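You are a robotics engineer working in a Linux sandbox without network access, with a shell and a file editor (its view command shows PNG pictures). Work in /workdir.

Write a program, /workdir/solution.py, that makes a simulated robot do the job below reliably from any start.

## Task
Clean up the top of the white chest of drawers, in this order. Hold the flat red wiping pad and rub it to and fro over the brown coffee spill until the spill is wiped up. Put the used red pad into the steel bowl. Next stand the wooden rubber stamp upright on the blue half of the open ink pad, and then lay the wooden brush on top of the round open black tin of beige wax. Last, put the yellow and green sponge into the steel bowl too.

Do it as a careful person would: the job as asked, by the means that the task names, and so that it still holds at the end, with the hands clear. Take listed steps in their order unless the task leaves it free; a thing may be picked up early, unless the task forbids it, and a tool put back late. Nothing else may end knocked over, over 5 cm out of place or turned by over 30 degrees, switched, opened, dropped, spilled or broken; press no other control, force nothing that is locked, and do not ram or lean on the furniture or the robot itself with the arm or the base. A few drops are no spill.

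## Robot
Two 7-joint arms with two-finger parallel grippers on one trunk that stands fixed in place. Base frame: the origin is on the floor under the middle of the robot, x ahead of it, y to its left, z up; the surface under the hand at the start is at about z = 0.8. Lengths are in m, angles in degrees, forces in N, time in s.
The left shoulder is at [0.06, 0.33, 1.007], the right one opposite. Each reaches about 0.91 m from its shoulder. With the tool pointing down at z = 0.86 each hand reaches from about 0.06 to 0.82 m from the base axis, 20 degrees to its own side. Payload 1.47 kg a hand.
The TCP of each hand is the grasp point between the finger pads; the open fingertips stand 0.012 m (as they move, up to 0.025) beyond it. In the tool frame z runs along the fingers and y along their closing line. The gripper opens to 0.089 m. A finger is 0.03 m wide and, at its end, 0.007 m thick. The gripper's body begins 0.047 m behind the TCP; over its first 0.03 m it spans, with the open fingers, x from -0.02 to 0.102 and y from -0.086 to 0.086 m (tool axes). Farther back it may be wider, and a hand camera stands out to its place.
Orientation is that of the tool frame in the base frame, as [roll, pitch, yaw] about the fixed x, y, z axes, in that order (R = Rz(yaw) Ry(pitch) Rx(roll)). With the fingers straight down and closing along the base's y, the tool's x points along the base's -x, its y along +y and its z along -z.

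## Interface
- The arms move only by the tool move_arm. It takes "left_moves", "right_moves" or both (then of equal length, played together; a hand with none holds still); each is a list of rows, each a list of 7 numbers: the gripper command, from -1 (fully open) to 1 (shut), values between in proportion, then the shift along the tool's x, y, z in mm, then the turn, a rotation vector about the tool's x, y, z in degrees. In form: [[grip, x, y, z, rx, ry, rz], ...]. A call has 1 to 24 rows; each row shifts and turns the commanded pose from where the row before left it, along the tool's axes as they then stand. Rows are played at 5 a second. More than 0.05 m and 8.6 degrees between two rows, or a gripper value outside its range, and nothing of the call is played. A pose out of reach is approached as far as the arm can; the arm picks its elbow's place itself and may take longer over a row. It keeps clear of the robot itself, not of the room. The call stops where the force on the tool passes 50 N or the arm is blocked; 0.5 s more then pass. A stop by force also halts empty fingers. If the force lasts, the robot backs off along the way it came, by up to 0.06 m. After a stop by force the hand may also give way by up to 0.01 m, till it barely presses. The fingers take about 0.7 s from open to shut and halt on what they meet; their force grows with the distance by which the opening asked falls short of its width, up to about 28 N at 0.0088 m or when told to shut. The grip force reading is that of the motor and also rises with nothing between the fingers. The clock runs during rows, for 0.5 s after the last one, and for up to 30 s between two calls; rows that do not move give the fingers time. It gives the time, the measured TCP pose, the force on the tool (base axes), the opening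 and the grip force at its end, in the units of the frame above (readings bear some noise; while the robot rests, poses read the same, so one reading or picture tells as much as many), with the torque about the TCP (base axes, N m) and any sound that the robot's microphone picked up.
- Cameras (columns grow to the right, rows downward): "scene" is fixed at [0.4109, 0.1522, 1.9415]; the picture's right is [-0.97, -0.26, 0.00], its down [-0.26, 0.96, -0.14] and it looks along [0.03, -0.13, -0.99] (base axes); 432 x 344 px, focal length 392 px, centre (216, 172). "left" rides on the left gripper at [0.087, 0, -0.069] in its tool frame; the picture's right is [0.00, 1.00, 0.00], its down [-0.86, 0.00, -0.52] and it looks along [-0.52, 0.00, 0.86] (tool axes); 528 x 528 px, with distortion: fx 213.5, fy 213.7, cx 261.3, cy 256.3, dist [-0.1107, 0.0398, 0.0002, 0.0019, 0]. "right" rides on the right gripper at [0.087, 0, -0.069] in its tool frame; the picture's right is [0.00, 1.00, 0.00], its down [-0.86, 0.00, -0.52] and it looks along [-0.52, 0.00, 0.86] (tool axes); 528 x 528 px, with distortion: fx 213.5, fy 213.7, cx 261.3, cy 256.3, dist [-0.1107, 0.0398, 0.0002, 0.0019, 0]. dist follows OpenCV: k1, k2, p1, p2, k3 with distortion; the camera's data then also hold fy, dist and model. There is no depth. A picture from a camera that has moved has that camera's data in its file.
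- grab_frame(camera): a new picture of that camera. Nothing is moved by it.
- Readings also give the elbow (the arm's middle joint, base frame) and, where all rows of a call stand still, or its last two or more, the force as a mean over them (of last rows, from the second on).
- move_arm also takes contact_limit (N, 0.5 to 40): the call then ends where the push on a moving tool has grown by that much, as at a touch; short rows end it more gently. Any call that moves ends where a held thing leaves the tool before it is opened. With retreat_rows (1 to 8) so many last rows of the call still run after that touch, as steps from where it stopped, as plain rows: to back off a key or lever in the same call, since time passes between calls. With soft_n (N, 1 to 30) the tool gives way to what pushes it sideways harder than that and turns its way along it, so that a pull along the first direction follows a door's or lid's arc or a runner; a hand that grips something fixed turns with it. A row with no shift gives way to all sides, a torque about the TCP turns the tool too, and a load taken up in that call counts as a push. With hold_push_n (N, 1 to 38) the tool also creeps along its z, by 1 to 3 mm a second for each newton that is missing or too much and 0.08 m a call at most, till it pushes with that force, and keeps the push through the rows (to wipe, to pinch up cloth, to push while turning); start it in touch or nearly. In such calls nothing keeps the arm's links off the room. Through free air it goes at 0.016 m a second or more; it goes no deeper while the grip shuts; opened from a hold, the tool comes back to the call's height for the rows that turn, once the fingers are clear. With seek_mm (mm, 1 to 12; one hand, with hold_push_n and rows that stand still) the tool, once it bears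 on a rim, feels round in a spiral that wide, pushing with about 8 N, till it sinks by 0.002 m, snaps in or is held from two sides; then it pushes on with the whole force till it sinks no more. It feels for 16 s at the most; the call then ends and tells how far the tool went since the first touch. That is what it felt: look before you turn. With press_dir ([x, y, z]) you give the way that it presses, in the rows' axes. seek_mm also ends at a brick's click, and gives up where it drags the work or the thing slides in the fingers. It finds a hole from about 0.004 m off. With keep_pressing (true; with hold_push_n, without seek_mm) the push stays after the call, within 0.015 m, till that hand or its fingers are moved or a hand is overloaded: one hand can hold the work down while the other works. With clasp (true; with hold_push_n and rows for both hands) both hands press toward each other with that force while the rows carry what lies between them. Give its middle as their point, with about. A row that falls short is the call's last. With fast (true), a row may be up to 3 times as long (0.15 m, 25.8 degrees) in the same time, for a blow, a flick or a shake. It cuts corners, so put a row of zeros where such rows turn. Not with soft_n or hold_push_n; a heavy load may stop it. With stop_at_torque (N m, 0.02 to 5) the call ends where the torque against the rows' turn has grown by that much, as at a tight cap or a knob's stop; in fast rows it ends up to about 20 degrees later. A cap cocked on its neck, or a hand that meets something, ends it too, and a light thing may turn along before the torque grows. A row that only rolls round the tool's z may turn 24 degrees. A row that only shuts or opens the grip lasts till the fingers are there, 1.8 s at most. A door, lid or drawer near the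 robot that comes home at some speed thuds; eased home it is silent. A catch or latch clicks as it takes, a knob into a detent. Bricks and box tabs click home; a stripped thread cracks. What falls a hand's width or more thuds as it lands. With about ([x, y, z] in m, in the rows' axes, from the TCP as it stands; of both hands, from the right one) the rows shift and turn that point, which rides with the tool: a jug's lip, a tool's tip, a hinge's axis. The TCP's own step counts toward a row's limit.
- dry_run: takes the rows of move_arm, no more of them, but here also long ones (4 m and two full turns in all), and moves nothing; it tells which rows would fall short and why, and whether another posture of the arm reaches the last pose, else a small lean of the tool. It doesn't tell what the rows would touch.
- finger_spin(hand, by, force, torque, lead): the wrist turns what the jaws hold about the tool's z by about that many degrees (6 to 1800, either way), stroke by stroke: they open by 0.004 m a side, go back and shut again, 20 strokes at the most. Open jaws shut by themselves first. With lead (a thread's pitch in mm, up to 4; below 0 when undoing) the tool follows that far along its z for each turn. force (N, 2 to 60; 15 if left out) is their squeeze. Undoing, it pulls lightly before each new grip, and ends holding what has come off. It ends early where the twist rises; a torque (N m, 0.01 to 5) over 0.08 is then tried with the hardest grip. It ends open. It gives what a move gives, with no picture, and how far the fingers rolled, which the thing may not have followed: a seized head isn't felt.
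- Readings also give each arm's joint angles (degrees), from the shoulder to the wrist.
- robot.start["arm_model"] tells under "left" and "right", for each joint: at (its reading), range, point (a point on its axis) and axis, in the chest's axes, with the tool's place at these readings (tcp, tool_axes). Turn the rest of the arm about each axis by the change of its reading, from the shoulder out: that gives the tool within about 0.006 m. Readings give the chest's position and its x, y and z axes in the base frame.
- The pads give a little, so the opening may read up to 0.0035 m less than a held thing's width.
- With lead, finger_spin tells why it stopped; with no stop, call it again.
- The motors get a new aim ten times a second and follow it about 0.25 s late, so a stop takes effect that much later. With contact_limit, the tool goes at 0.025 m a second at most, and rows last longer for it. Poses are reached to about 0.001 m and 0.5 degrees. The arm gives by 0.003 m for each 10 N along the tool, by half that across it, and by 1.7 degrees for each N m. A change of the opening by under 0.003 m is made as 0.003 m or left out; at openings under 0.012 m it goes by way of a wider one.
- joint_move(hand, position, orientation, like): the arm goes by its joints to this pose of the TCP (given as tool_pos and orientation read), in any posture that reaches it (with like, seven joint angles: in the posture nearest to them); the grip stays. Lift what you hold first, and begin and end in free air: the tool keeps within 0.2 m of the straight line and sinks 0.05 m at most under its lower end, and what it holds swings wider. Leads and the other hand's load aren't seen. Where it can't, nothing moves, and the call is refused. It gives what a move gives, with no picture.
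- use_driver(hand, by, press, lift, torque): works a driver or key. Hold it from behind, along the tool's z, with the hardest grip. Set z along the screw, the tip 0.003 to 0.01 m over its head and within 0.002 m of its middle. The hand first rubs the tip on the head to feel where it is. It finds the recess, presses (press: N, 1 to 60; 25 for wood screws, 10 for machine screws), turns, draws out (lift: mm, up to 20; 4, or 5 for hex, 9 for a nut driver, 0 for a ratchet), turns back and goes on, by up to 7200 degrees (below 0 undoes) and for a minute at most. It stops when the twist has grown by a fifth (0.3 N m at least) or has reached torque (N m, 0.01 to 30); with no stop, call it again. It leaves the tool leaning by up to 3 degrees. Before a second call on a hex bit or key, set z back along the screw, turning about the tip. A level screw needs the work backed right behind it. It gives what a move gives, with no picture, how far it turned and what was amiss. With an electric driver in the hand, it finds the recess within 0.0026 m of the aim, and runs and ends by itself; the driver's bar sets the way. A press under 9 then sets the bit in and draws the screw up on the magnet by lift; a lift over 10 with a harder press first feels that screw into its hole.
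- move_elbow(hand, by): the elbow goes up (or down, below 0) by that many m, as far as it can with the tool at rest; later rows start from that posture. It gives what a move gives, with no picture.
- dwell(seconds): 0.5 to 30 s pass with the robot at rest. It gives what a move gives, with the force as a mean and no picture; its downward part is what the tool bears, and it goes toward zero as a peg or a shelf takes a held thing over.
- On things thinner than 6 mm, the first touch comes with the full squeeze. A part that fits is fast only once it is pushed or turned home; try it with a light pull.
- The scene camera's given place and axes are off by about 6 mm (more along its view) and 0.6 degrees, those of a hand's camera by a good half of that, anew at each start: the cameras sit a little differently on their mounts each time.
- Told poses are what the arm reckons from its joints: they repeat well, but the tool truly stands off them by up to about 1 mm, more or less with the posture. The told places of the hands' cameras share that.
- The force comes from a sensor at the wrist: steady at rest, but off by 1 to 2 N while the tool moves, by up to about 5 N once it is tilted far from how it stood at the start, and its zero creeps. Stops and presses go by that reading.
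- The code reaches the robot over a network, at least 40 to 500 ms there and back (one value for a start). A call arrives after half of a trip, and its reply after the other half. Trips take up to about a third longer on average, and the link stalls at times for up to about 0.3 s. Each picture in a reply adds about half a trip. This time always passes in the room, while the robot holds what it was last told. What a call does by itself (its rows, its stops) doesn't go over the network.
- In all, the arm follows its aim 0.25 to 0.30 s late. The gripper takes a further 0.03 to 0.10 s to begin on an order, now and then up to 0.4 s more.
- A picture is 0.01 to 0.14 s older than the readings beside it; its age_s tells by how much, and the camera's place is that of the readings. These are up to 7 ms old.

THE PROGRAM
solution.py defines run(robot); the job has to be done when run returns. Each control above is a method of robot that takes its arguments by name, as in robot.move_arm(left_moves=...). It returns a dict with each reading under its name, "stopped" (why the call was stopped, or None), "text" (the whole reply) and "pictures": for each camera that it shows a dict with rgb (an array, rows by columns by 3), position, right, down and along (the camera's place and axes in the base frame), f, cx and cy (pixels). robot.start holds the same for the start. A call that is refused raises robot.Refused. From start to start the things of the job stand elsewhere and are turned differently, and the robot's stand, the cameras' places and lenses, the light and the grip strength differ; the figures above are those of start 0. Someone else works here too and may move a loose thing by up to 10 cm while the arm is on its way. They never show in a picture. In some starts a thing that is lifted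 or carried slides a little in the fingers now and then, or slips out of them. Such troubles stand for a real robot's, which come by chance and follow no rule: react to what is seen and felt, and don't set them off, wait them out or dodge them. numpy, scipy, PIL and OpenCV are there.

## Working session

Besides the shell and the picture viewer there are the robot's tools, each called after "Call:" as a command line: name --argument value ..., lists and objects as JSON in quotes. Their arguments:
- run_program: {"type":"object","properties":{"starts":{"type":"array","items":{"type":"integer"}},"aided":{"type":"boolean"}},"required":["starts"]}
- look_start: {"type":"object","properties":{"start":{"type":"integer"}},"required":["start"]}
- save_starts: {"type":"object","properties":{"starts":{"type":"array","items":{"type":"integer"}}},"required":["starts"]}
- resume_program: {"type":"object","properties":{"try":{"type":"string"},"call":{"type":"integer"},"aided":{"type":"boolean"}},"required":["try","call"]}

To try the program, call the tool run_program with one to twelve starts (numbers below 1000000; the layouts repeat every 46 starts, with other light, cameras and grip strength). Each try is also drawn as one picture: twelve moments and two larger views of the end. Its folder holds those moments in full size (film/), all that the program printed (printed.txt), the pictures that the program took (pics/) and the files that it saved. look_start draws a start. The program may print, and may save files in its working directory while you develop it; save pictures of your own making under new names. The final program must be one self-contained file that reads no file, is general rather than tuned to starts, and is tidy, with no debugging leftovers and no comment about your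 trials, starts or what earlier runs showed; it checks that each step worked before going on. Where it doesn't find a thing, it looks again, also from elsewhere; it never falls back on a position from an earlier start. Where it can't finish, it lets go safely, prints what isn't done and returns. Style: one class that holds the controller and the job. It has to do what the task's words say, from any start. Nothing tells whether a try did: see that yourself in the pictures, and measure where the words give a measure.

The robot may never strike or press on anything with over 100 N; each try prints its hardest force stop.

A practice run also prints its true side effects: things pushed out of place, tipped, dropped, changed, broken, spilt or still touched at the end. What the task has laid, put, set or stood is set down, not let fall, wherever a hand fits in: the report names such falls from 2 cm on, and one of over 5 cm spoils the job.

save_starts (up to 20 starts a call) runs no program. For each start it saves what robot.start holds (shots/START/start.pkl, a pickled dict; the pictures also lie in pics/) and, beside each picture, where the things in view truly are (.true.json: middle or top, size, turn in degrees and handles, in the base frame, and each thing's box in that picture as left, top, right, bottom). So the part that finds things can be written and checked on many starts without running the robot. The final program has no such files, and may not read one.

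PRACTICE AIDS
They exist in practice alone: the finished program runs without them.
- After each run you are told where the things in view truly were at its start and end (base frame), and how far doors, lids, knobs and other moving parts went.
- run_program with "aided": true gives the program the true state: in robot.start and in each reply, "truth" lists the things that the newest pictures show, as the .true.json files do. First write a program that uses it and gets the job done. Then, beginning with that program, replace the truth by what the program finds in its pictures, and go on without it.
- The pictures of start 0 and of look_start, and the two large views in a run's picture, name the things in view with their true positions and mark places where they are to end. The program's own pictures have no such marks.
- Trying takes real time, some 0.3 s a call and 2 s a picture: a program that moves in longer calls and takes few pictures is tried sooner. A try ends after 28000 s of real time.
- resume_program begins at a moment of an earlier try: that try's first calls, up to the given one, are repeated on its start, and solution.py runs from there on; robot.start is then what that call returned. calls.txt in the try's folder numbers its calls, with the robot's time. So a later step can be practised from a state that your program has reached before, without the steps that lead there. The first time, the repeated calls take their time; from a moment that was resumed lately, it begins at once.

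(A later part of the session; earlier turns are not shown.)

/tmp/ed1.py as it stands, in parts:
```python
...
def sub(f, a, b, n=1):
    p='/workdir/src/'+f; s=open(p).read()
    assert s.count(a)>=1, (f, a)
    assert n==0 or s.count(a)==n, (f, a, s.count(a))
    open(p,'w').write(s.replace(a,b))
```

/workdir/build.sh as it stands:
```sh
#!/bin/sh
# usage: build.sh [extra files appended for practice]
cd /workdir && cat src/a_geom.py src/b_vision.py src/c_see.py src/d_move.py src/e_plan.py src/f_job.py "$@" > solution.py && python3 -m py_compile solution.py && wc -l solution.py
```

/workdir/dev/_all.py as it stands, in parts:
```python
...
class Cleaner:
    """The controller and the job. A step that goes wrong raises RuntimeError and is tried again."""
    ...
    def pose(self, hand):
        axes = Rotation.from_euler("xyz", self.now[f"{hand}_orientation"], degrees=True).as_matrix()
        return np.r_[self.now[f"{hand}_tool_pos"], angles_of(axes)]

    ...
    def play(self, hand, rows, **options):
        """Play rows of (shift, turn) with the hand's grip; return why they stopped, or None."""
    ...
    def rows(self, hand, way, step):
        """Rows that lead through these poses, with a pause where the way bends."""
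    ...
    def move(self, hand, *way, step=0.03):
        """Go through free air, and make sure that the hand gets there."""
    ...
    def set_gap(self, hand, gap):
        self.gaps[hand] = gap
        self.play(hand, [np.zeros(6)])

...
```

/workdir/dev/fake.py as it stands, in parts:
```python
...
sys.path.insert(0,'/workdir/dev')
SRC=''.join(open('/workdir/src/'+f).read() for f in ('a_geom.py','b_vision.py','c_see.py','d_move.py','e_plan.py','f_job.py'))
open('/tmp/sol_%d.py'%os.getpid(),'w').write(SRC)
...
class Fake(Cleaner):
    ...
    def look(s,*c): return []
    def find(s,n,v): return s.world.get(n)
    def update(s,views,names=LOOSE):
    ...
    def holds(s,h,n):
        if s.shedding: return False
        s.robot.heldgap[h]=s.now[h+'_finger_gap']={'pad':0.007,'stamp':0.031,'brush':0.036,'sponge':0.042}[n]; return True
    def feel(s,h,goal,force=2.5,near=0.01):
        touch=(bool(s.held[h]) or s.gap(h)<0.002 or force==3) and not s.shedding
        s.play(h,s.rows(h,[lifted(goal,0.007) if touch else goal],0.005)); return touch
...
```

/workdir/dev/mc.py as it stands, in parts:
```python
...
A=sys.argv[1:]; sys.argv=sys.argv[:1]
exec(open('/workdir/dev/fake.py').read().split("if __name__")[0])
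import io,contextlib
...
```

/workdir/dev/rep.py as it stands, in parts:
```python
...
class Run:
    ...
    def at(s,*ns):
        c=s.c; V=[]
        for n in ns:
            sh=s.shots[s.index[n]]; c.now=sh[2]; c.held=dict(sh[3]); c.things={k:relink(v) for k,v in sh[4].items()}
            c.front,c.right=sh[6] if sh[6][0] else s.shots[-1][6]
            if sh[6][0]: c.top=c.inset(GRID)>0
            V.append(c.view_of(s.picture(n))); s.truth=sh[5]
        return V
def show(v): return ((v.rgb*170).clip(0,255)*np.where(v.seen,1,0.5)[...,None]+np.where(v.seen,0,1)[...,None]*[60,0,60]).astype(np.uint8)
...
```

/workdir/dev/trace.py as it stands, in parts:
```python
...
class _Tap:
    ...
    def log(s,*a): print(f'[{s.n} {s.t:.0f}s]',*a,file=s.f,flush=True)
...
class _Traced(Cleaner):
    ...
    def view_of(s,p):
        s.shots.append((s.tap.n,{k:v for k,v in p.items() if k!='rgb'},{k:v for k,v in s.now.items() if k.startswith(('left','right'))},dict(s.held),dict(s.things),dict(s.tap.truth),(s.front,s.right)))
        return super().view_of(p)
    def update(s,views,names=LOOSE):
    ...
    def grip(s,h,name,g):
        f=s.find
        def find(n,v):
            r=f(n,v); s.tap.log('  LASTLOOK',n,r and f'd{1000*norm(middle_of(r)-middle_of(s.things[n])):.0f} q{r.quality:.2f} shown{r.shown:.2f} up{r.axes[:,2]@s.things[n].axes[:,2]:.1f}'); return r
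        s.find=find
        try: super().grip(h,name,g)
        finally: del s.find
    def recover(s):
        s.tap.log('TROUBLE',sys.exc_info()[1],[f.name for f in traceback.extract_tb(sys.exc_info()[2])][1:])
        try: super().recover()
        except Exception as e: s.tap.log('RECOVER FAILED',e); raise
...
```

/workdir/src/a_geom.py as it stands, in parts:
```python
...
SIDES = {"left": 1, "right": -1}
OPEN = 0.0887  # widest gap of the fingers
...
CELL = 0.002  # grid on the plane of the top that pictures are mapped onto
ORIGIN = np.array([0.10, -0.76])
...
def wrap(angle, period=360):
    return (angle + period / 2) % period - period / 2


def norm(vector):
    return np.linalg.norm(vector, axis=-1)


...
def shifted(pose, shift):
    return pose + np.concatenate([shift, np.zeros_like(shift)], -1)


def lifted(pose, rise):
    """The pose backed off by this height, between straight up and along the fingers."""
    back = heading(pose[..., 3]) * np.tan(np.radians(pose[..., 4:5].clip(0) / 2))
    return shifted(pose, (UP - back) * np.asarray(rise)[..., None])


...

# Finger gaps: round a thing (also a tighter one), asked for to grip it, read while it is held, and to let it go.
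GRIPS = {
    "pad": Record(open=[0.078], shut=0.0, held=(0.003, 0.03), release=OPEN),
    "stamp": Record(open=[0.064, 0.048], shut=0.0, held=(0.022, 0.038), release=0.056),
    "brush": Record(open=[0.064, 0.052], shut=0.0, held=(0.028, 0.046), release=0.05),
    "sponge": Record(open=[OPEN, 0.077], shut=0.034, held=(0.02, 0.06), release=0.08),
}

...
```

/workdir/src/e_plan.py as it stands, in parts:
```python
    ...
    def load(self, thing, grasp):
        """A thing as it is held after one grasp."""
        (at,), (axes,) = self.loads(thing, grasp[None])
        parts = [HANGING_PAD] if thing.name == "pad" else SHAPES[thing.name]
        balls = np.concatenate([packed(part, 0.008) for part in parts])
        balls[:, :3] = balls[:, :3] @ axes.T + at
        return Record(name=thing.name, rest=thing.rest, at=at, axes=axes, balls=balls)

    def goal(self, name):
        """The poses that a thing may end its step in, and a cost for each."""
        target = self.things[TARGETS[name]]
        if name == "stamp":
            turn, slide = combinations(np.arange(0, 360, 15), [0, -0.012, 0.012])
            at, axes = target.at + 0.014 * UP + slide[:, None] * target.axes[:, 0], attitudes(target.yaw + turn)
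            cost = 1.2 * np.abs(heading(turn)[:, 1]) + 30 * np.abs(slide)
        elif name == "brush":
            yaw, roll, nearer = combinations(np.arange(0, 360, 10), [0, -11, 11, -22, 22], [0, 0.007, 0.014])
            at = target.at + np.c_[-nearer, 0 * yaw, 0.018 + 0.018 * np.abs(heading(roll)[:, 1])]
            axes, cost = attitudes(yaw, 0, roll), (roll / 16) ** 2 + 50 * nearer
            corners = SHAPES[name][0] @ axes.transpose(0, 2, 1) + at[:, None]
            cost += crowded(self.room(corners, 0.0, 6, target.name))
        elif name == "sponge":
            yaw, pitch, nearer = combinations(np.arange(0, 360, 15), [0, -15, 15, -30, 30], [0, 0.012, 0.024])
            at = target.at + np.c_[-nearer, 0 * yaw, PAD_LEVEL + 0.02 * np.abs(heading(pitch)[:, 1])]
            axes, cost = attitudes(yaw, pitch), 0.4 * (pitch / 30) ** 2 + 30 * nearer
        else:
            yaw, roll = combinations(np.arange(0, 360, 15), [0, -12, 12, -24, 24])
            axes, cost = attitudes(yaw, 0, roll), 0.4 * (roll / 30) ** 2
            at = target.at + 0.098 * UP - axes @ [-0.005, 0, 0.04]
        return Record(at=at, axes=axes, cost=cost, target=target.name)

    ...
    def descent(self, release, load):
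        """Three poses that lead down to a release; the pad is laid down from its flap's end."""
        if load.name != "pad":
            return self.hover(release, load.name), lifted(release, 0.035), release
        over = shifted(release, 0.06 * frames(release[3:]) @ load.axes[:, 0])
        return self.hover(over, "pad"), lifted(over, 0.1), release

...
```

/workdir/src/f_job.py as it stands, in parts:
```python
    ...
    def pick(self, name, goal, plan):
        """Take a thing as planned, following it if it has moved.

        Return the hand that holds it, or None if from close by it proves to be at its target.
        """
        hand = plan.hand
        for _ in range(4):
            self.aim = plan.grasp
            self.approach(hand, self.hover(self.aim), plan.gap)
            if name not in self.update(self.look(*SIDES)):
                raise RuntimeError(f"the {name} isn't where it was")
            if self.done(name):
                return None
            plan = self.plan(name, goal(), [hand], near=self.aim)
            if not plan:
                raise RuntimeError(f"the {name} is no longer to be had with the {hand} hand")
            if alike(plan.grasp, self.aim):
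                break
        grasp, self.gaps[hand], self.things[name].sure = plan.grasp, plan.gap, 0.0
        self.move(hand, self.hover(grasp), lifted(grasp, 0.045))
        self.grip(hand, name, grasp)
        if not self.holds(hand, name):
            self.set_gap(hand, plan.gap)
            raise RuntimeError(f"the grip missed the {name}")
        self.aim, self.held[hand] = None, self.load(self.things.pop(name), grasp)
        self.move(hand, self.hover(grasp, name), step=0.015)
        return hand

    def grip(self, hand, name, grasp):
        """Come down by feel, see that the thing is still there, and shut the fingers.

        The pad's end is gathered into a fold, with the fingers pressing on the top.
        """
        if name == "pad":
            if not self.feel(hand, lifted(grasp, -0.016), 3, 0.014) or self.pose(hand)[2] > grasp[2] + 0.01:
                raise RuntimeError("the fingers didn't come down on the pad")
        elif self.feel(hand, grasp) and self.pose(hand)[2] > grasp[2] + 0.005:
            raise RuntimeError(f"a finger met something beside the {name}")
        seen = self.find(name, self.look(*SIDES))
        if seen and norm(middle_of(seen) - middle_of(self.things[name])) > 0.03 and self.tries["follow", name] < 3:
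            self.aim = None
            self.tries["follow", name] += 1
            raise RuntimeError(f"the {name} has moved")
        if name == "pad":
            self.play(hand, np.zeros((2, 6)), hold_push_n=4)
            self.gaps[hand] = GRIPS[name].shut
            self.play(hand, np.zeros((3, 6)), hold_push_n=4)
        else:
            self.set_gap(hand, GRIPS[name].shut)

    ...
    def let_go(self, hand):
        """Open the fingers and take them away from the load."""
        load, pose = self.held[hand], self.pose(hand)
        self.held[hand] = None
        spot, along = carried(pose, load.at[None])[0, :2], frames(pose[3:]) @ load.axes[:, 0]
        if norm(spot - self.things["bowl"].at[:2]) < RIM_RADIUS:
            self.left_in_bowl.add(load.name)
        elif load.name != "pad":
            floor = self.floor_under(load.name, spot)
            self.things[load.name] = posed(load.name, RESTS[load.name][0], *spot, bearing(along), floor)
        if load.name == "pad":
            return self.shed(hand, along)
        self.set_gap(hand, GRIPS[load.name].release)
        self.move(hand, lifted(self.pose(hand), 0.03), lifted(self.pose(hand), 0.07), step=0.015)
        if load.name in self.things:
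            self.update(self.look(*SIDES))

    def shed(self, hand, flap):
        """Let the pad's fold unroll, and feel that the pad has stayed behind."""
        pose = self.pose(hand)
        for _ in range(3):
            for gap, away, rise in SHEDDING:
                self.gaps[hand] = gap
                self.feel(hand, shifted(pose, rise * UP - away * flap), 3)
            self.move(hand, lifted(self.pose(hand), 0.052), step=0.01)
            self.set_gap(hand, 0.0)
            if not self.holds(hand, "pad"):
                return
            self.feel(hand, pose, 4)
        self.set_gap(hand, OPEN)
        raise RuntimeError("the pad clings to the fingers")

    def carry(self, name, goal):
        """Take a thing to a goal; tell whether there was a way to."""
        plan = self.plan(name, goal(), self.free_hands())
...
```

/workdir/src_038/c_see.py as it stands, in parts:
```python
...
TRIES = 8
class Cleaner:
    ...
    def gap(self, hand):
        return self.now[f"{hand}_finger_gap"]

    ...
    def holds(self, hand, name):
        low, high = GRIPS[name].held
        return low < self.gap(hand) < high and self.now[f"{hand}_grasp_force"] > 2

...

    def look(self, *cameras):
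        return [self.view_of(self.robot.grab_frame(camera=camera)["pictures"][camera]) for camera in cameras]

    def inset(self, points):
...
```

Call:
resume_program --try "043_start101" --call 237 --aided true

```text
start 101: the program ran to its end; ended at 462 s after 9 calls; force stops 0; side effects: sponge is still touched; picture: runs/044_start101/film.png
truly, at the start (base frame, m): scouring pad middle [0.326, -0.217, 0.805], turned -48.0 degrees; steel bowl middle [0.589, -0.326, 0.848], turned -26.0 degrees; rubber stamp middle [0.418, 0.096, 0.839], turned 77.0 degrees; ink pad middle [0.524, 0.114, 0.807], turned -147.0 degrees; pale wax brush middle [0.529, -0.069, 0.818], turned -155.0 degrees; open tin of shoe wax middle [0.661, 0.019, 0.809], turned 64.0 degrees; sponge middle [0.489, 0.278, 0.816]; job card middle [0.33, 0.3, 0.801], turned -85.0 degrees; proofer spray middle [0.478, -0.397, 0.849], turned -147.0 degrees; ink pad lid middle [0.564, 0.053, 0.802], turned to 180.0 degrees (shut 0.0, open 180.0); dial middle [0.61, 0.3, 0.848], turned to 0.0 degrees (shut 0.0, open 355.0); kitchen timer middle [0.61, 0.3, 0.817], turned -90.0 degrees; measuring jug middle [0.535, 0.44, 0.872], turned 0.0 degrees; proofer spray trigger middle [0.542, -0.434, 0.86], turned to -0.0 degrees (shut 0.0, open 20.0); cream cleaner middle [0.576, -0.136, 1.513], turned -91.0 degrees
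truly, at the end (base frame, m): scouring pad middle [0.583, -0.32, 0.844]; steel bowl middle [0.589, -0.326, 0.848], turned -26.0 degrees; rubber stamp middle [0.526, 0.108, 0.853], turned 34.0 degrees; ink pad middle [0.524, 0.114, 0.807], turned -147.0 degrees; pale wax brush middle [0.659, 0.022, 0.836], turned -150.0 degrees; open tin of shoe wax middle [0.661, 0.019, 0.809], turned 64.0 degrees; sponge middle [0.579, -0.347, 0.939], turned 19.0 degrees; proofer spray middle [0.478, -0.397, 0.849], turned -147.0 degrees; plug middle [0.682, -0.54, 0.873], turned -90.0 degrees; measuring jug middle [0.535, 0.44, 0.872], turned 0.0 degrees; top right supply chest drawer middle [0.421, -0.187, 0.68], slid to 0.0 (shut 0.0, open 0.393); job card middle [0.33, 0.3, 0.801], turned -85.0 degrees; dial middle [0.61, 0.3, 0.848], turned to 0.0 degrees (shut 0.0, open 355.0); navy shoelace middle [0.373, 0.477, 0.802]; kitchen timer middle [0.61, 0.3, 0.817], turned -90.0 degrees; ink pad lid middle [0.564, 0.053, 0.802], turned to 180.0 degrees (shut 0.0, open 180.0)
truly, parts that move: ink pad lid turns from 0 (shut) to 180 (open) degrees: 180 at the start, 180 to 180 on the way, 180 at the end; dial turns from 0 (shut) to 355 (open) degrees: 0 at the start, 0 to 0 on the way, 0 at the end; proofer spray trigger turns from 0 (shut) to 20 (open) degrees: -0 at the start, -0 to -0 on the way, -0 at the end; top right supply chest drawer slides from 0 (shut) to 393 (open) mm: 0 at the start, 0 to 0 on the way, 0 at the end; top left supply chest drawer slides from 0 (shut) to 393 (open) mm: 0 at the start, 0 to 0 on the way, 0 at the end; hot tap turns from 0 (shut) to 85 (open) degrees: 0 at the start, 0 to 0 on the way, 0 at the end; tap spout turns from 0 (shut) to 60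 (open) degrees: 0 at the start, 0 to 0 on the way, 0 at the end
start {'scouring': ([0.583, -0.32, 0.843], None, None), 'steel bo': ([0.589, -0.326, 0.848], 0, -26.0), 'sponge': ([0.594, -0.335, 0.858], 10, 25.0)} ([0.5942, -0.3274, 0.8853], [0.2, 0.4, 0.5], 0.0805, 0.0)
up0 {'scouring': ([0.583, -0.32, 0.844], None, None), 'steel bo': ([0.589, -0.326, 0.848], 0, -26.0), 'sponge': ([0.592, -0.338, 0.868], 12, 21.0)} ([0.5907, -0.3295, 0.8994], [0.3, 0.5, 0.3], 0.0805, 0.1)
up1 {'scouring': ([0.583, -0.32, 0.844], None, None), 'steel bo': ([0.589, -0.326, 0.848], 0, -26.0), 'sponge': ([0.59, -0.34, 0.882], 11, 20.0)} ([0.5882, -0.3313, 0.9145], [0.0, 0.3, 0.5], 0.0799, 0.0)
up2 {'scouring': ([0.583, -0.32, 0.844], None, None), 'steel bo': ([0.589, -0.326, 0.848], 0, -26.0), 'sponge': ([0.586, -0.344, 0.91], 15, 18.0)} ([0.5822, -0.3347, 0.943], [-0.3, 0.5, -0.2], 0.0799, 0.1)
up3 {'scouring': ([0.583, -0.32, 0.844], None, None), 'steel bo': ([0.589, -0.326, 0.848], 0, -26.0), 'sponge': ([0.579, -0.348, 0.939], 15, 19.0)} ([0.5762, -0.3379, 0.9726], [0.1, 0.6, 0.1], 0.0805, 0.0)
```

```bash
cd /workdir && ls runs/044_start101/pics; python3 - <<'E'
import cv2,glob,numpy as np
fs=sorted(glob.glob('/workdir/runs/044_start101/pics/*right.png'))
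ims=[cv2.resize(cv2.imread(f)[170:430,114:414],None,fx=1.4,fy=1.4) for f in (fs[0],fs[2],fs[-1])]
f=cv2.imread('/workdir/runs/044_start101/film.png')
top=np.hstack(ims); low=cv2.resize(f[600:,:],(top.shape[1],int(400*top.shape[1]/f.shape[1])))
cv2.imwrite('/workdir/view/m.png',np.vstack([top,low]))
E
grep "PICK sponge" -A9 runs/043_start101/log.txt | cut -c1-150
```

```text
280_right.json
280_right.png
282_right.json
282_right.png
284_right.json
284_right.png
286_right.json
286_right.png
288_right.json
288_right.png
[219 414s] PICK sponge right [ 0.49   0.274  0.832 28.    28.     0.   ] -> [  0.586  -0.332   0.88  -60.     28.     -0.   ]
[223 425s]   see 2 bow = e7 | sta = e5 a0 | bru = e6 a0 | spo q0.96 e3 | ink = e6 a0 | tin = e0 cpu0.2
[225 432s]    . right 10 {'contact_limit': 2.5} [0.491 0.275 0.832] F [0.3 0.3 0.1] gap 0.0887 0.1 
[227 432s]   LASTLOOK sponge d3 q0.95 shown0.94 up1.0
[228 436s]    . right 1 {} [0.49  0.276 0.836] F [-0.3 -0.3  4.5] gap 0.0364 10.3 
[230 438s]    . right 1 {} [0.483 0.272 0.867] F [0.2 0.1 0.4] gap 0.036 8.7 
[234 447s]   see 2 bow = e7 | sta = e5 a0 | bru = e6 a0 | ink = e6 a0 | tin = e0 cpu0.2
[235 450s] LOWER sponge [ 0.593 -0.328  0.885 30.    13.    -0.   ]
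[236 452s]    . right 8 {'contact_limit': 2.5} [ 0.594 -0.327  0.885] F [0.2 0.3 0.5] gap 0.036 9.0 
[237 454s]    . right 1 {} [ 0.594 -0.328  0.885] F [0.2 0.4 0.5] gap 0.0805 0.1 
```

View /workdir/view/m.png

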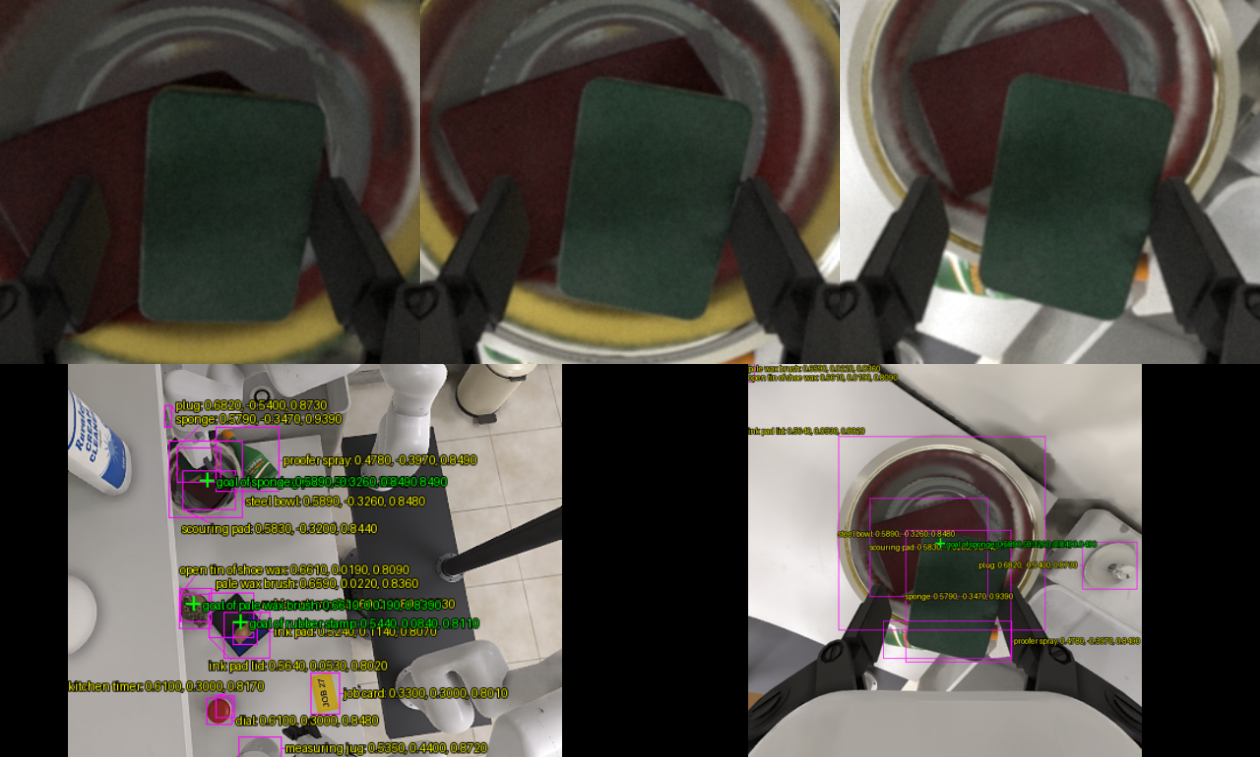

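```bash
cd /workdir && cat > /tmp/probe.py <<'E'


import pickle
np.set_printoptions(precision=3,suppress=True,linewidth=200)
def run(robot):
    st=dict(robot.start); st['arm_model']=pickle.load(open("/workdir/shots/0/start.pkl","rb"))['arm_model']
    c=Cleaner(Record(start=st,move_arm=robot.move_arm,grab_frame=robot.grab_frame,Refused=robot.Refused)); h='right'; c.gaps[h]=0.08
    def sp():
        r=robot.grab_frame(camera='right'); T=r['truth']['things'] if isinstance(r['truth'],dict) else r['truth']
        return next((x for x in T if x['name']=='sponge'),None)
    def go(*w): c.play(h,c.rows(h,w,0.02))
    p=c.pose(h)
    # does a second grip free it?
    for g in (0.046,0.046):
        go(lifted(p,0.06)); s=sp(); c.set_gap(h,g); print('hang',s['centre'],'gap',c.gap(h),c.now[h+'_grasp_force'])
        go(p); c.set_gap(h,OPEN)
    go(lifted(p,0.06)); s=sp(); print('after',s['centre'],s.get('yaw'),s.get('tilt'))
    if s['centre'][2]<0.89:
        p=np.r_[s['centre'][:2],s['centre'][2]+0.02,p[3]+wrap(s['yaw']-p[3],180),p[4:]]
    go(p); c.set_gap(h,0.046); go(lifted(p,0.09))
    q=np.array([0.47,-0.1,0.835,0,13,0]); go(np.r_[q[:2],0.97,q[3:]],q); c.set_gap(h,OPEN)
    for g in [0.034]*6+[0.046]*8+[0.052]*3+[0.04]*5:
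        go(lifted(q,0.05)); s=sp()
        stuck=s['centre'][2]>0.825
        if not stuck: q=np.r_[s['centre'][:2],0.832,wrap(s['yaw'],180)+np.random.uniform(-4,4),np.random.choice([0,13,28,40]),0]
        go(lifted(q,0.04),q); c.set_gap(h,g); f=c.now[h+'_grasp_force']
        go(lifted(q,0.03),lifted(q,0.012)); f2=c.now[h+'_grasp_force']; gap=c.gap(h)
        c.set_gap(h,0.08)
        print('STUCK before' if stuck else 'free before',np.array(s['centre']),'| squeeze',g,'tilt',q[4],'force',f,f2,gap)
    go(lifted(q,0.05)); print(sp()['centre'])
E
./build.sh /tmp/probe.py
```

```text
1701 solution.py
```

Call:
resume_program --try "043_start101" --call 237 --aided true

```text
start 101: the program ran to its end; ended at 700 s after 151 calls; force stops 0; side effects: none; picture: runs/045_start101/film.png
truly, at the start (base frame, m): scouring pad middle [0.326, -0.217, 0.805], turned -48.0 degrees; steel bowl middle [0.589, -0.326, 0.848], turned -26.0 degrees; rubber stamp middle [0.418, 0.096, 0.839], turned 77.0 degrees; ink pad middle [0.524, 0.114, 0.807], turned -147.0 degrees; pale wax brush middle [0.529, -0.069, 0.818], turned -155.0 degrees; open tin of shoe wax middle [0.661, 0.019, 0.809], turned 64.0 degrees; sponge middle [0.489, 0.278, 0.816]; job card middle [0.33, 0.3, 0.801], turned -85.0 degrees; proofer spray middle [0.478, -0.397, 0.849], turned -147.0 degrees; ink pad lid middle [0.564, 0.053, 0.802], turned to 180.0 degrees (shut 0.0, open 180.0); dial middle [0.61, 0.3, 0.848], turned to 0.0 degrees (shut 0.0, open 355.0); kitchen timer middle [0.61, 0.3, 0.817], turned -90.0 degrees; measuring jug middle [0.535, 0.44, 0.872], turned 0.0 degrees; proofer spray trigger middle [0.542, -0.434, 0.86], turned to -0.0 degrees (shut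 0.0, open 20.0); cream cleaner middle [0.576, -0.136, 1.513], turned -91.0 degrees
truly, at the end (base frame, m): scouring pad middle [0.583, -0.318, 0.842]; steel bowl middle [0.589, -0.326, 0.848], turned -26.0 degrees; rubber stamp middle [0.526, 0.108, 0.853], turned 34.0 degrees; ink pad middle [0.524, 0.114, 0.807], turned -147.0 degrees; pale wax brush middle [0.659, 0.022, 0.836], turned -150.0 degrees; open tin of shoe wax middle [0.661, 0.019, 0.809], turned 64.0 degrees; sponge middle [0.423, -0.111, 0.816], turned -176.0 degrees; ink pad lid middle [0.564, 0.053, 0.802], turned to 180.0 degrees (shut 0.0, open 180.0); proofer spray middle [0.478, -0.397, 0.849], turned -147.0 degrees; measuring jug middle [0.535, 0.44, 0.872], turned 0.0 degrees; job card middle [0.33, 0.3, 0.801], turned -85.0 degrees; dial middle [0.61, 0.3, 0.848], turned to 0.0 degrees (shut 0.0, open 355.0); navy shoelace middle [0.373, 0.477, 0.802]; kitchen timer middle [0.61, 0.3, 0.817], turned -90.0 degrees
truly, parts that move: ink pad lid turns from 0 (shut) to 180 (open) degrees: 180 at the start, 180 to 180 on the way, 180 at the end; dial turns from 0 (shut) to 355 (open) degrees: 0 at the start, 0 to 0 on the way, 0 at the end; proofer spray trigger turns from 0 (shut) to 20 (open) degrees: -0 at the start, -0 to -0 on the way, -0 at the end
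hang [0.591, -0.341, 0.912] gap 0.0461 0.0
hang [0.606, -0.386, 0.9] gap 0.0468 0.1
after [0.579, -0.327, 0.84] -76.0 15
free before [ 0.473 -0.097  0.816] | squeeze 0.034 tilt 40.0 force 9.8 8.0 0.036
free before [ 0.47  -0.098  0.816] | squeeze 0.034 tilt 13.0 force 10.6 10.0 0.036
free before [ 0.467 -0.099  0.816] | squeeze 0.034 tilt 28.0 force 11.3 9.0 0.036
free before [ 0.464 -0.1    0.816] | squeeze 0.034 tilt 40.0 force 10.8 8.2 0.0356
free before [ 0.46  -0.1    0.816] | squeeze 0.034 tilt 13.0 force 10.8 9.4 0.036
free before [ 0.457 -0.101  0.816] | squeeze 0.034 tilt 13.0 force 11.3 9.8 0.0364
free before [ 0.454 -0.102  0.816] | squeeze 0.046 tilt 40.0 force 7.1 5.0 0.0472
free before [ 0.452 -0.103  0.816] | squeeze 0.046 tilt 13.0 force 7.3 5.7 0.0472
free before [ 0.45  -0.103  0.816] | squeeze 0.046 tilt 40.0 force 7.3 4.9 0.0475
free before [ 0.448 -0.103  0.816] | squeeze 0.046 tilt 13.0 force 7.1 6.2 0.0472
free before [ 0.446 -0.104  0.816] | squeeze 0.046 tilt 40.0 force 6.5 5.0 0.0472
free before [ 0.443 -0.105  0.816] | squeeze 0.046 tilt 28.0 force 6.6 5.4 0.0481
free before [ 0.443 -0.105  0.816] | squeeze 0.046 tilt 0.0 force 7.8 6.2 0.0481
free before [ 0.442 -0.106  0.816] | squeeze 0.046 tilt 28.0 force 7.7 5.6 0.0475
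free before [ 0.44  -0.107  0.816] | squeeze 0.052 tilt 40.0 force 4.8 3.8 0.0533
free before [ 0.438 -0.108  0.816] | squeeze 0.052 tilt 40.0 force 5.8 3.8 0.0524
free before [ 0.436 -0.108  0.816] | squeeze 0.052 tilt 28.0 force 5.7 4.1 0.0527
free before [ 0.433 -0.108  0.816] | squeeze 0.04 tilt 13.0 force 8.8 7.4 0.0419
free before [ 0.43  -0.109  0.816] | squeeze 0.04 tilt 13.0 force 8.6 7.1 0.0416
free before [ 0.428 -0.109  0.816] | squeeze 0.04 tilt 13.0 force 8.7 7.8 0.0412
free before [ 0.427 -0.11   0.816] | squeeze 0.04 tilt 13.0 force 9.4 7.5 0.0416
free before [ 0.425 -0.11   0.816] | squeeze 0.04 tilt 28.0 force 8.6 6.9 0.0412
[0.423, -0.111, 0.816]
```

```bash
cd /workdir && python3 - <<'E'
import pickle,glob,os,re,numpy as np,collections
for d in sorted(glob.glob('/workdir/runs/0[234]*_start*')):
    try: S=pickle.load(open(d+'/shots.pkl','rb')); L=open(d+'/log.txt').read()
    except Exception: continue
    r,st=os.path.basename(d).split('_start')
    if int(r)<28 or not S or 'steel bowl' not in S[0][5] or 'SHED' not in L: continue
    m=list(re.finditer(r'\[(\d+) \d+s\] SHED',L))[-1]; n0=int(m.group(1)); seg=L[m.end():].split('SURVEY')[0]
    F=max(np.linalg.norm([float(x) for x in f.split()]) for f in re.findall(r'F \[([^\]]*)\]',seg)); stops=seg.count("row's line")
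    m=re.search(r'\[(\d+) \d+s\] LOWER sponge',L); n1=int(m.group(1)) if m else 999
    mid=[s[5] for s in S if n0<s[0]<n1]; b0=np.array(S[0][5]['steel bowl']['centre'])
    if not mid: continue
    z=[t['scouring pad']['centre'][2] for t in mid[2:]]
    est=[s[4]['bowl'].at for s in S if s[0]<=n0][-1]
    rel=np.array([float(x) for x in re.findall(r'LOWER pad \[([^\]]*)\]',L)[-1].split()])
    pts=re.findall(r'\} \[([^\]]*)\]',seg); last=np.array([float(x) for x in pts[5].split()])
    print(r,st.rjust(3),f"F{F:.1f} stops{stops} out{1000*np.linalg.norm((last-b0)[:2]):.0f} bowl{1000*np.linalg.norm(np.array(mid[-1]['steel bowl']['centre'])-b0):.0f} padz {min(z):.3f}+{1000*np.ptp(z):.0f} off{1000*np.linalg.norm((np.array(mid[-1]['scouring pad']['centre'])-b0)[:2]):.0f} end{1000*np.linalg.norm(np.array(S[-1][5]['steel bowl']['centre'])-b0):.0f}",end=' || ' if int(st)%2 else '\n')
E
echo; sed -n 1,62p src/b_vision.py
```

```text
# ---------------------------------------------------------------- pictures

def pixels(picture, points):
    """Where points appear in a picture; far outside it if they are behind the camera."""
    offset = points - picture["position"]
    depth = offset @ picture["along"]
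    x, y = (offset @ picture[axis] / np.maximum(depth, 1e-3) for axis in ("right", "down"))
    k1, k2, p1, p2, k3 = picture.get("dist", np.zeros(5))
    square = np.minimum(x * x + y * y, 100)
    gain = 1 + square * (k1 + square * (k2 + square * k3))
    u = picture["cx"] + picture["f"] * (x * gain + 2 * p1 * x * y + p2 * (square + 2 * x * x))
    v = picture["cy"] + picture.get("fy", picture["f"]) * (y * gain + p1 * (square + 2 * y * y) + 2 * p2 * x * y)
    return np.where(depth > 1e-3, u, -1e4), v


def in_frame(picture, u, v):
    rows, columns = picture["rgb"].shape[:2]
    return (u > 1) & (u < columns - 2) & (v > 1) & (v < rows - 2)


def on_top(flat, height=0.0):
    return np.concatenate([flat, np.full_like(flat[..., :1], TOP + height)], -1)


def grown(mask, distance):
    """The mask widened by a distance, or narrowed by one below 0."""
    size = 2 * round(abs(distance) / CELL) + 1
    disc = cv2.getStructuringElement(cv2.MORPH_ELLIPSE, (size, size))
    return (cv2.dilate if distance > 0 else cv2.erode)(mask.astype(np.uint8), disc) > 0


def make_view(picture, centres, radii, top):
    """A picture mapped onto the grid and balanced so that the top is white.

    The balls are what of the robot may hide the top; top marks the cells that belong to it.
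    """
    eye = np.array(picture["position"])
    u, v = pixels(picture, on_top(GRID))
    rgb = cv2.GaussianBlur(picture["rgb"].astype(np.float32), (0, 0), 0.7)
    rgb = cv2.remap(rgb, u.astype(np.float32), v.astype(np.float32), cv2.INTER_LINEAR)
    clear = unhidden(eye, on_top(GRID[2::4, 2::4]), centres, radii + 0.003)
    seen = in_frame(picture, u, v) & clear.repeat(4, 0).repeat(4, 1)
    sample = rgb[::3, ::3][(seen & top)[::3, ::3]]
    if len(sample) < 300:
        sample = picture["rgb"][::4, ::4].reshape(-1, 3).astype(np.float32)
    light = sample.sum(1) + 1
    bright = sample[light >= np.percentile(light, 40)]
    rgb /= np.median(bright, 0) + 1e-3
    hue, saturation, value = cv2.split(cv2.cvtColor(rgb, cv2.COLOR_RGB2HSV))
    return Record(eye=eye, rgb=rgb, seen=seen, hsv=(wrap(hue - 120) + 120, saturation, value), masks={})


def coloured(view, colour):
    """The cells of a view that show a colour."""
    if colour not in view.masks:
        view.masks[colour] = view.seen & np.any(
            [np.all([(a >= low) & (a <= high) for a, (low, high) in zip(view.hsv, ranges)], 0)
             for ranges in COLOURS[colour]], 0)
    return view.masks[colour]

Traceback (most recent call last):
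  File "<stdin>", line 13, in <module>
KeyError: 'bowl'
```

```bash
cd /workdir && cat > dev/shedstat.py <<'E'
import pickle,glob,os,re,sys,numpy as np
k=0
for d in sorted(glob.glob('/workdir/runs/0*_start*')):
    r,st=os.path.basename(d).split('_start')
    if int(r)<int(sys.argv[1]): continue
    try:
        S=pickle.load(open(d+'/shots.pkl','rb')); L=open(d+'/log.txt').read()
        m=list(re.finditer(r'\[(\d+) \d+s\] SHED',L))[-1]; n0=int(m.group(1)); seg=L[m.end():].split('SURVEY')[0]
        F=max(np.linalg.norm([float(x) for x in f.split()]) for f in re.findall(r'F \[([^\]]*)\]',seg)); stops=seg.count("row's line")
        m=re.search(r'\[(\d+) \d+s\] LOWER sponge',L); n1=int(m.group(1)) if m else 999
        mid=[s[5] for s in S if n0<s[0]<n1]; b0=np.array([s[5] for s in S if s[0]<=n0][-1]['steel bowl']['centre'])
        z=[t['scouring pad']['centre'][2] for t in mid[2:]]
        pts=re.findall(r'\} \[([^\]]*)\]',seg); last=np.array([float(x) for x in pts[5].split()])
        k+=1
        print(r,st.rjust(3),f"F{F:.1f} stop{stops} out{1000*np.linalg.norm((last-b0)[:2]):.0f} bowl{1000*np.linalg.norm(np.array(mid[-1]['steel bowl']['centre'])-b0):.0f} z{1000*(min(z)-.8):.0f}+{1000*np.ptp(z):.0f} off{1000*np.linalg.norm((np.array(mid[-1]['scouring pad']['centre'])-b0)[:2]):.0f} end{1000*np.linalg.norm(np.array(S[-1][5]['steel bowl']['centre'])-b0):.0f}".ljust(46),end='\n' if k%2==0 else '| ')
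    except Exception as e: continue
E
python3 dev/shedstat.py 28
```

```text
028  20 F2.3 stop0 out31 bowl1 z47+0 off10 end1       | 028  21 F1.2 stop0 out29 bowl0 z47+0 off9 end0        
028  22 F1.5 stop0 out20 bowl0 z46+0 off9 end0        | 028  24 F1.3 stop1 out34 bowl3 z47+0 off11 end3       
028  26 F1.3 stop0 out39 bowl9 z39+0 off16 end9       | 028  27 F1.3 stop1 out34 bowl9 z47+0 off18 end9       
028  28 F1.5 stop1 out32 bowl1 z46+0 off10 end1       | 028  29 F2.0 stop0 out34 bowl4 z40+0 off3 end4        
029  30 F0.6 stop1 out35 bowl6 z47+0 off16 end6       | 029  32 F1.4 stop1 out32 bowl1 z34+0 off18 end12      
029  34 F1.8 stop0 out30 bowl0 z45+0 off9 end0        | 029  36 F1.0 stop1 out32 bowl2 z46+0 off7 end2        | 029  37 F1.2 stop0 out30 bowl0 z47+0 off9 end0        
029  38 F1.3 stop0 out31 bowl0 z47+0 off9 end0        | 029  39 F1.2 stop1 out33 bowl4 z47+0 off12 end4       
033  40 F0.8 stop0 out30 bowl0 z46+0 off9 end0        | 033  41 F0.8 stop0 out31 bowl0 z46+0 off9 end0        
033  43 F2.5 stop0 out36 bowl4 z53+0 off21 end4       | 033  44 F0.9 stop0 out28 bowl0 z45+0 off9 end0        
033  50 F2.7 stop0 out45 bowl13 z46+0 off25 end13     | 033  51 F1.8 stop0 out31 bowl0 z46+0 off9 end0        
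033  56 F1.2 stop1 out34 bowl8 z47+0 off17 end8       | 033  58 F2.6 stop0 out33 bowl2 z44+0 off4 end2        
033  81 F0.6 stop0 out30 bowl0 z41+0 off7 end0        | 033  92 F1.4 stop0 out27 bowl0 z47+0 off11 end0       
033  93 F1.2 stop0 out29 bowl0 z45+0 off7 end0        | 033  94 F0.7 stop1 out33 bowl1 z55+0 off41 end1       
038 111 F2.2 stop0 out35 bowl1 z46+0 off9 end1        | 038 117 F2.3 stop0 out30 bowl0 z43+0 off1 end0        
038  13 F0.9 stop1 out35 bowl6 z37+0 off13 end6       | 038  22 F1.1 stop0 out21 bowl0 z43+0 off3 end99       
038  41 F1.7 stop0 out31 bowl0 z45+0 off9 end0        | 038  92 F1.5 stop0 out29 bowl0 z45+0 off10 end67      
043 101 F1.8 stop0 out31 bowl0 z46+0 off8 end0        | 043 106 F1.3 stop0 out26 bowl0 z42+0 off2 end0        
043 119 F2.2 stop0 out32 bowl0 z45+0 off11 end0       | 043 126 F2.1 stop0 out30 bowl0 z41+0 off2 end0        
043 135 F1.3 stop0 out28 bowl0 z53+0 off26 end0       | 043 138 F2.1 stop1 out33 bowl4 z37+1 off3 end11       
043  22 F1.3 stop0 out20 bowl0 z46+0 off8 end0        | 043  41 F1.4 stop0 out31 bowl0 z45+0 off10 end0       
```

```bash
cd /workdir && python3 - <<'E'
exec(open('/tmp/ed1.py').read())
sub('e_plan.py',"axes @ [-0.005, 0, 0.04]","axes @ [-0.013, 0, 0.04]")
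sub('e_plan.py',"over = shifted(release, 0.06 * frames","over = shifted(release, 0.056 * frames")
sub('a_geom.py','''# Finger gaps: round a thing (also a tighter one), asked for to grip it, read while it is held, and to let it go.
GRIPS = {
    "pad": Record(open=[0.078], shut=0.0, held=(0.003, 0.03), release=OPEN),
    "stamp": Record(open=[0.064, 0.048], shut=0.0, held=(0.022, 0.038), release=0.056),
    "brush": Record(open=[0.064, 0.052], shut=0.0, held=(0.028, 0.046), release=0.05),
    "sponge": Record(open=[OPEN, 0.077], shut=0.034, held=(0.02, 0.06), release=0.08),
}''','''# Finger gaps: round a thing (also a tighter one), asked for to grip it (also a tighter one),
# read while it is held, and to let it go. The sponge is squeezed little, lest a finger sink into it.
GRIPS = {
    "pad": Record(open=[0.078], shut=[0.0], held=(0.003, 0.03), release=OPEN),
    "stamp": Record(open=[0.064, 0.048], shut=[0.0], held=(0.022, 0.038), release=0.056),
    "brush": Record(open=[0.064, 0.052], shut=[0.0], held=(0.028, 0.046), release=0.05),
    "sponge": Record(open=[OPEN, 0.077], shut=[0.049, 0.022], held=(0.015, 0.06), release=0.08),
}''')
sub('c_see.py','''self.now[f"{hand}_grasp_force"] > 2''','''self.now[f"{hand}_grasp_force"] > 1.5''')
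sub('f_job.py','''        if name == "pad":
            self.play(hand, np.zeros((2, 6)), hold_push_n=4)
            self.gaps[hand] = GRIPS[name].shut
            self.play(hand, np.zeros((3, 6)), hold_push_n=4)
        else:
            self.set_gap(hand, GRIPS[name].shut)
''','''        pressing = {"hold_push_n": 4} if name == "pad" else {}
        if pressing:
            self.play(hand, np.zeros((2, 6)), **pressing)
        for self.gaps[hand] in GRIPS[name].shut:
            self.play(hand, np.zeros((3, 6)), **pressing)
            if self.holds(hand, name):
                return True
        return False
''')
sub('f_job.py','''        for self.gaps[hand] in GRIPS[name].shut:
            self.play(hand, np.zeros((3, 6)), **pressing)
''','''        for gap in GRIPS[name].shut:
            self.gaps[hand] = gap
            self.play(hand, np.zeros((3 if pressing else 1, 6)), **pressing)
''')
sub('f_job.py','''        self.grip(hand, name, grasp)
        if not self.holds(hand, name):
''','''        if not self.grip(hand, name, grasp):
''')
sub('f_job.py','''see that the thing is still there, and shut the fingers.
''','''see that the thing is still there, shut the fingers and tell whether they hold it.
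''')
sub('f_job.py','''        self.set_gap(hand, GRIPS[load.name].release)
        self.move(hand, lifted(self.pose(hand), 0.03), lifted(self.pose(hand), 0.07), step=0.015)
        if load.name in self.things:
            self.update(self.look(*SIDES))
''','''        self.set_gap(hand, GRIPS[load.name].release)
        if load.name == "sponge":
            self.leave_sponge(hand)
        else:
            self.move(hand, lifted(pose, 0.03), step=0.015)
        self.move(hand, lifted(pose, 0.07), step=0.015)
        if load.name in self.things:
            self.update(self.look(*SIDES))

    def leave_sponge(self, hand):
        """Lift the open fingers and see that the sponge falls behind; if it has snagged on one, strip it off."""
        pose = self.pose(hand)
        for _ in range(TRIES):
            near = green_share(self.picture(hand))
            self.move(hand, lifted(pose, 0.04), step=0.015)
            if green_share(self.picture(hand)) < max(0.8 * near, 0.1):
                return
            self.set_gap(hand, GRIPS["sponge"].shut[0])
            self.feel(hand, pose)
            self.set_gap(hand, OPEN)
        raise RuntimeError("the sponge clings to the fingers")
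''')
sub('c_see.py','''    def look(self, *cameras):
        return [self.view_of(self.robot.grab_frame(camera=camera)["pictures"][camera]) for camera in cameras]
''','''    def picture(self, camera):
        return self.robot.grab_frame(camera=camera)["pictures"][camera]

    def look(self, *cameras):
        return [self.view_of(self.picture(camera)) for camera in cameras]
''')
sub('b_vision.py','''def coloured(view, colour):''','''def green_share(picture):
    """The share of green in the part of a hand camera's picture that lies round the fingertips."""
    red, green, blue = cv2.blur(picture["rgb"], (5, 5))[170:430, 150:380].T.astype(float)
    return np.mean((green > 1.3 * red) & (green > 0.9 * blue))


def coloured(view, colour):''')
s=open('/workdir/dev/trace.py').read()
s=s.replace("try: super().grip(h,name,g)","try: return super().grip(h,name,g)")
s=s.replace("    def recover(s):","""    def leave_sponge(s,h):
        f=s.picture
        def picture(c):
            p=f(c); s.tap.log('  GREEN',round(green_share(p),3),s.tap.truth.get('sponge',{}).get('centre')); return p
        s.picture=picture
        try: super().leave_sponge(h)
        finally: del s.picture
    def recover(s):""")
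open('/workdir/dev/trace.py','w').write(s)
s=open('/workdir/dev/fake.py').read()
s=s.replace("    def find(s,n,v)","    def picture(s,c): return {'rgb':np.zeros((528,528,3),np.uint8)}\n    def find(s,n,v)").replace("'sponge':0.042","'sponge':0.05")
open('/workdir/dev/fake.py','w').write(s)
E
python3 - <<'E'
import sys; sys.argv=['x']
exec(open('/workdir/dev/rep.py').read())
def gs(f): return round(green_share({'rgb':np.ascontiguousarray(cv2.imread(f)[:,:,::-1])}),2)
for r in ('044','042'): print(r,[gs(f) for f in sorted(glob.glob(f'/workdir/runs/{r}*/pics/*right.png'))])
import re
out=[]
for d in sorted(glob.glob('/workdir/runs/0[234][389]_start*')):
    try:
        R=Run(os.path.basename(d)); sh=[s for s in R.shots if any(l and l.name=='sponge' for l in s[3].values())]
        h=[k for k,l in sh[-1][3].items() if l][0]; s=sh[-2] if h=='left' else sh[-1]
        out.append(round(green_share(R.picture(s[0])),2))
    except Exception as e: pass
print('held',out)
R=Run('043_start101'); ims=[]
ns=[s[0] for s in R.shots if 20<s[0]<93]; print(ns)
for pair in ((3,4),(24,25),(42,43),(60,61),(158,159)):
    pair=[n for n in pair if n in R.index]
    V=R.at(*pair)
    for v in V:
        im=show(v); m=coloured(v,'stained'); c=((np.array([0.412,0.01])-ORIGIN)/CELL).astype(int); w=(slice(c[0]-40,c[0]+40),slice(c[1]-40,c[1]+40))
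        im=cv2.resize(im[w],None,fx=3,fy=3,interpolation=cv2.INTER_CUBIC)
        cs,_=cv2.findContours(cv2.resize(m[w].astype(np.uint8),None,fx=3,fy=3,interpolation=cv2.INTER_NEAREST),cv2.RETR_LIST,cv2.CHAIN_APPROX_NONE); cv2.drawContours(im,cs,-1,(0,255,0),1)
        ims.append(im[::-1,::-1])
ims+=[ims[0]*0]*(10-len(ims))
cv2.imwrite('/workdir/view/m.png',np.vstack([np.hstack(ims[0::2]),np.hstack(ims[1::2])])[:,:,::-1])
E
```

```text
044 [np.float64(0.27), np.float64(0.27), np.float64(0.26), np.float64(0.26), np.float64(0.26)]
042 [np.float64(0.19), np.float64(0.19), np.float64(0.13), np.float64(0.13), np.float64(0.13), np.float64(0.03), np.float64(0.03), np.float64(0.02), np.float64(0.02)]
held [np.float64(0.24), np.float64(0.24), np.float64(0.17), np.float64(0.21), np.float64(0.27), np.float64(0.22), np.float64(0.25), np.float64(0.2), np.float64(0.24), np.float64(0.22), np.float64(0.23), np.float64(0.21), np.float64(0.21), np.float64(0.21), np.float64(0.25), np.float64(0.22), np.float64(0.2), np.float64(0.21), np.float64(0.22), np.float64(0.26), np.float64(0.27), np.float64(0.14), np.float64(0.25), np.float64(0.22), np.float64(0.2), np.float64(0.21), np.float64(0.22), np.float64(0.24), np.float64(0.2), np.float64(0.21), np.float64(0.18), np.float64(0.21), np.float64(0.19), np.float64(0.12), np.float64(0.25), np.float64(0.19), np.float64(0.23), np.float64(0.22), np.float64(0.23), np.float64(0.21), np.float64(0.22), np.float64(0.24), np.float64(0.23), np.float64(0.24), np.float64(0.2), np.float64(0.2)]
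[24, 25, 33, 34, 42, 43, 51, 52, 60, 61, 69, 70, 79, 80, 82, 83, 91, 92]
```

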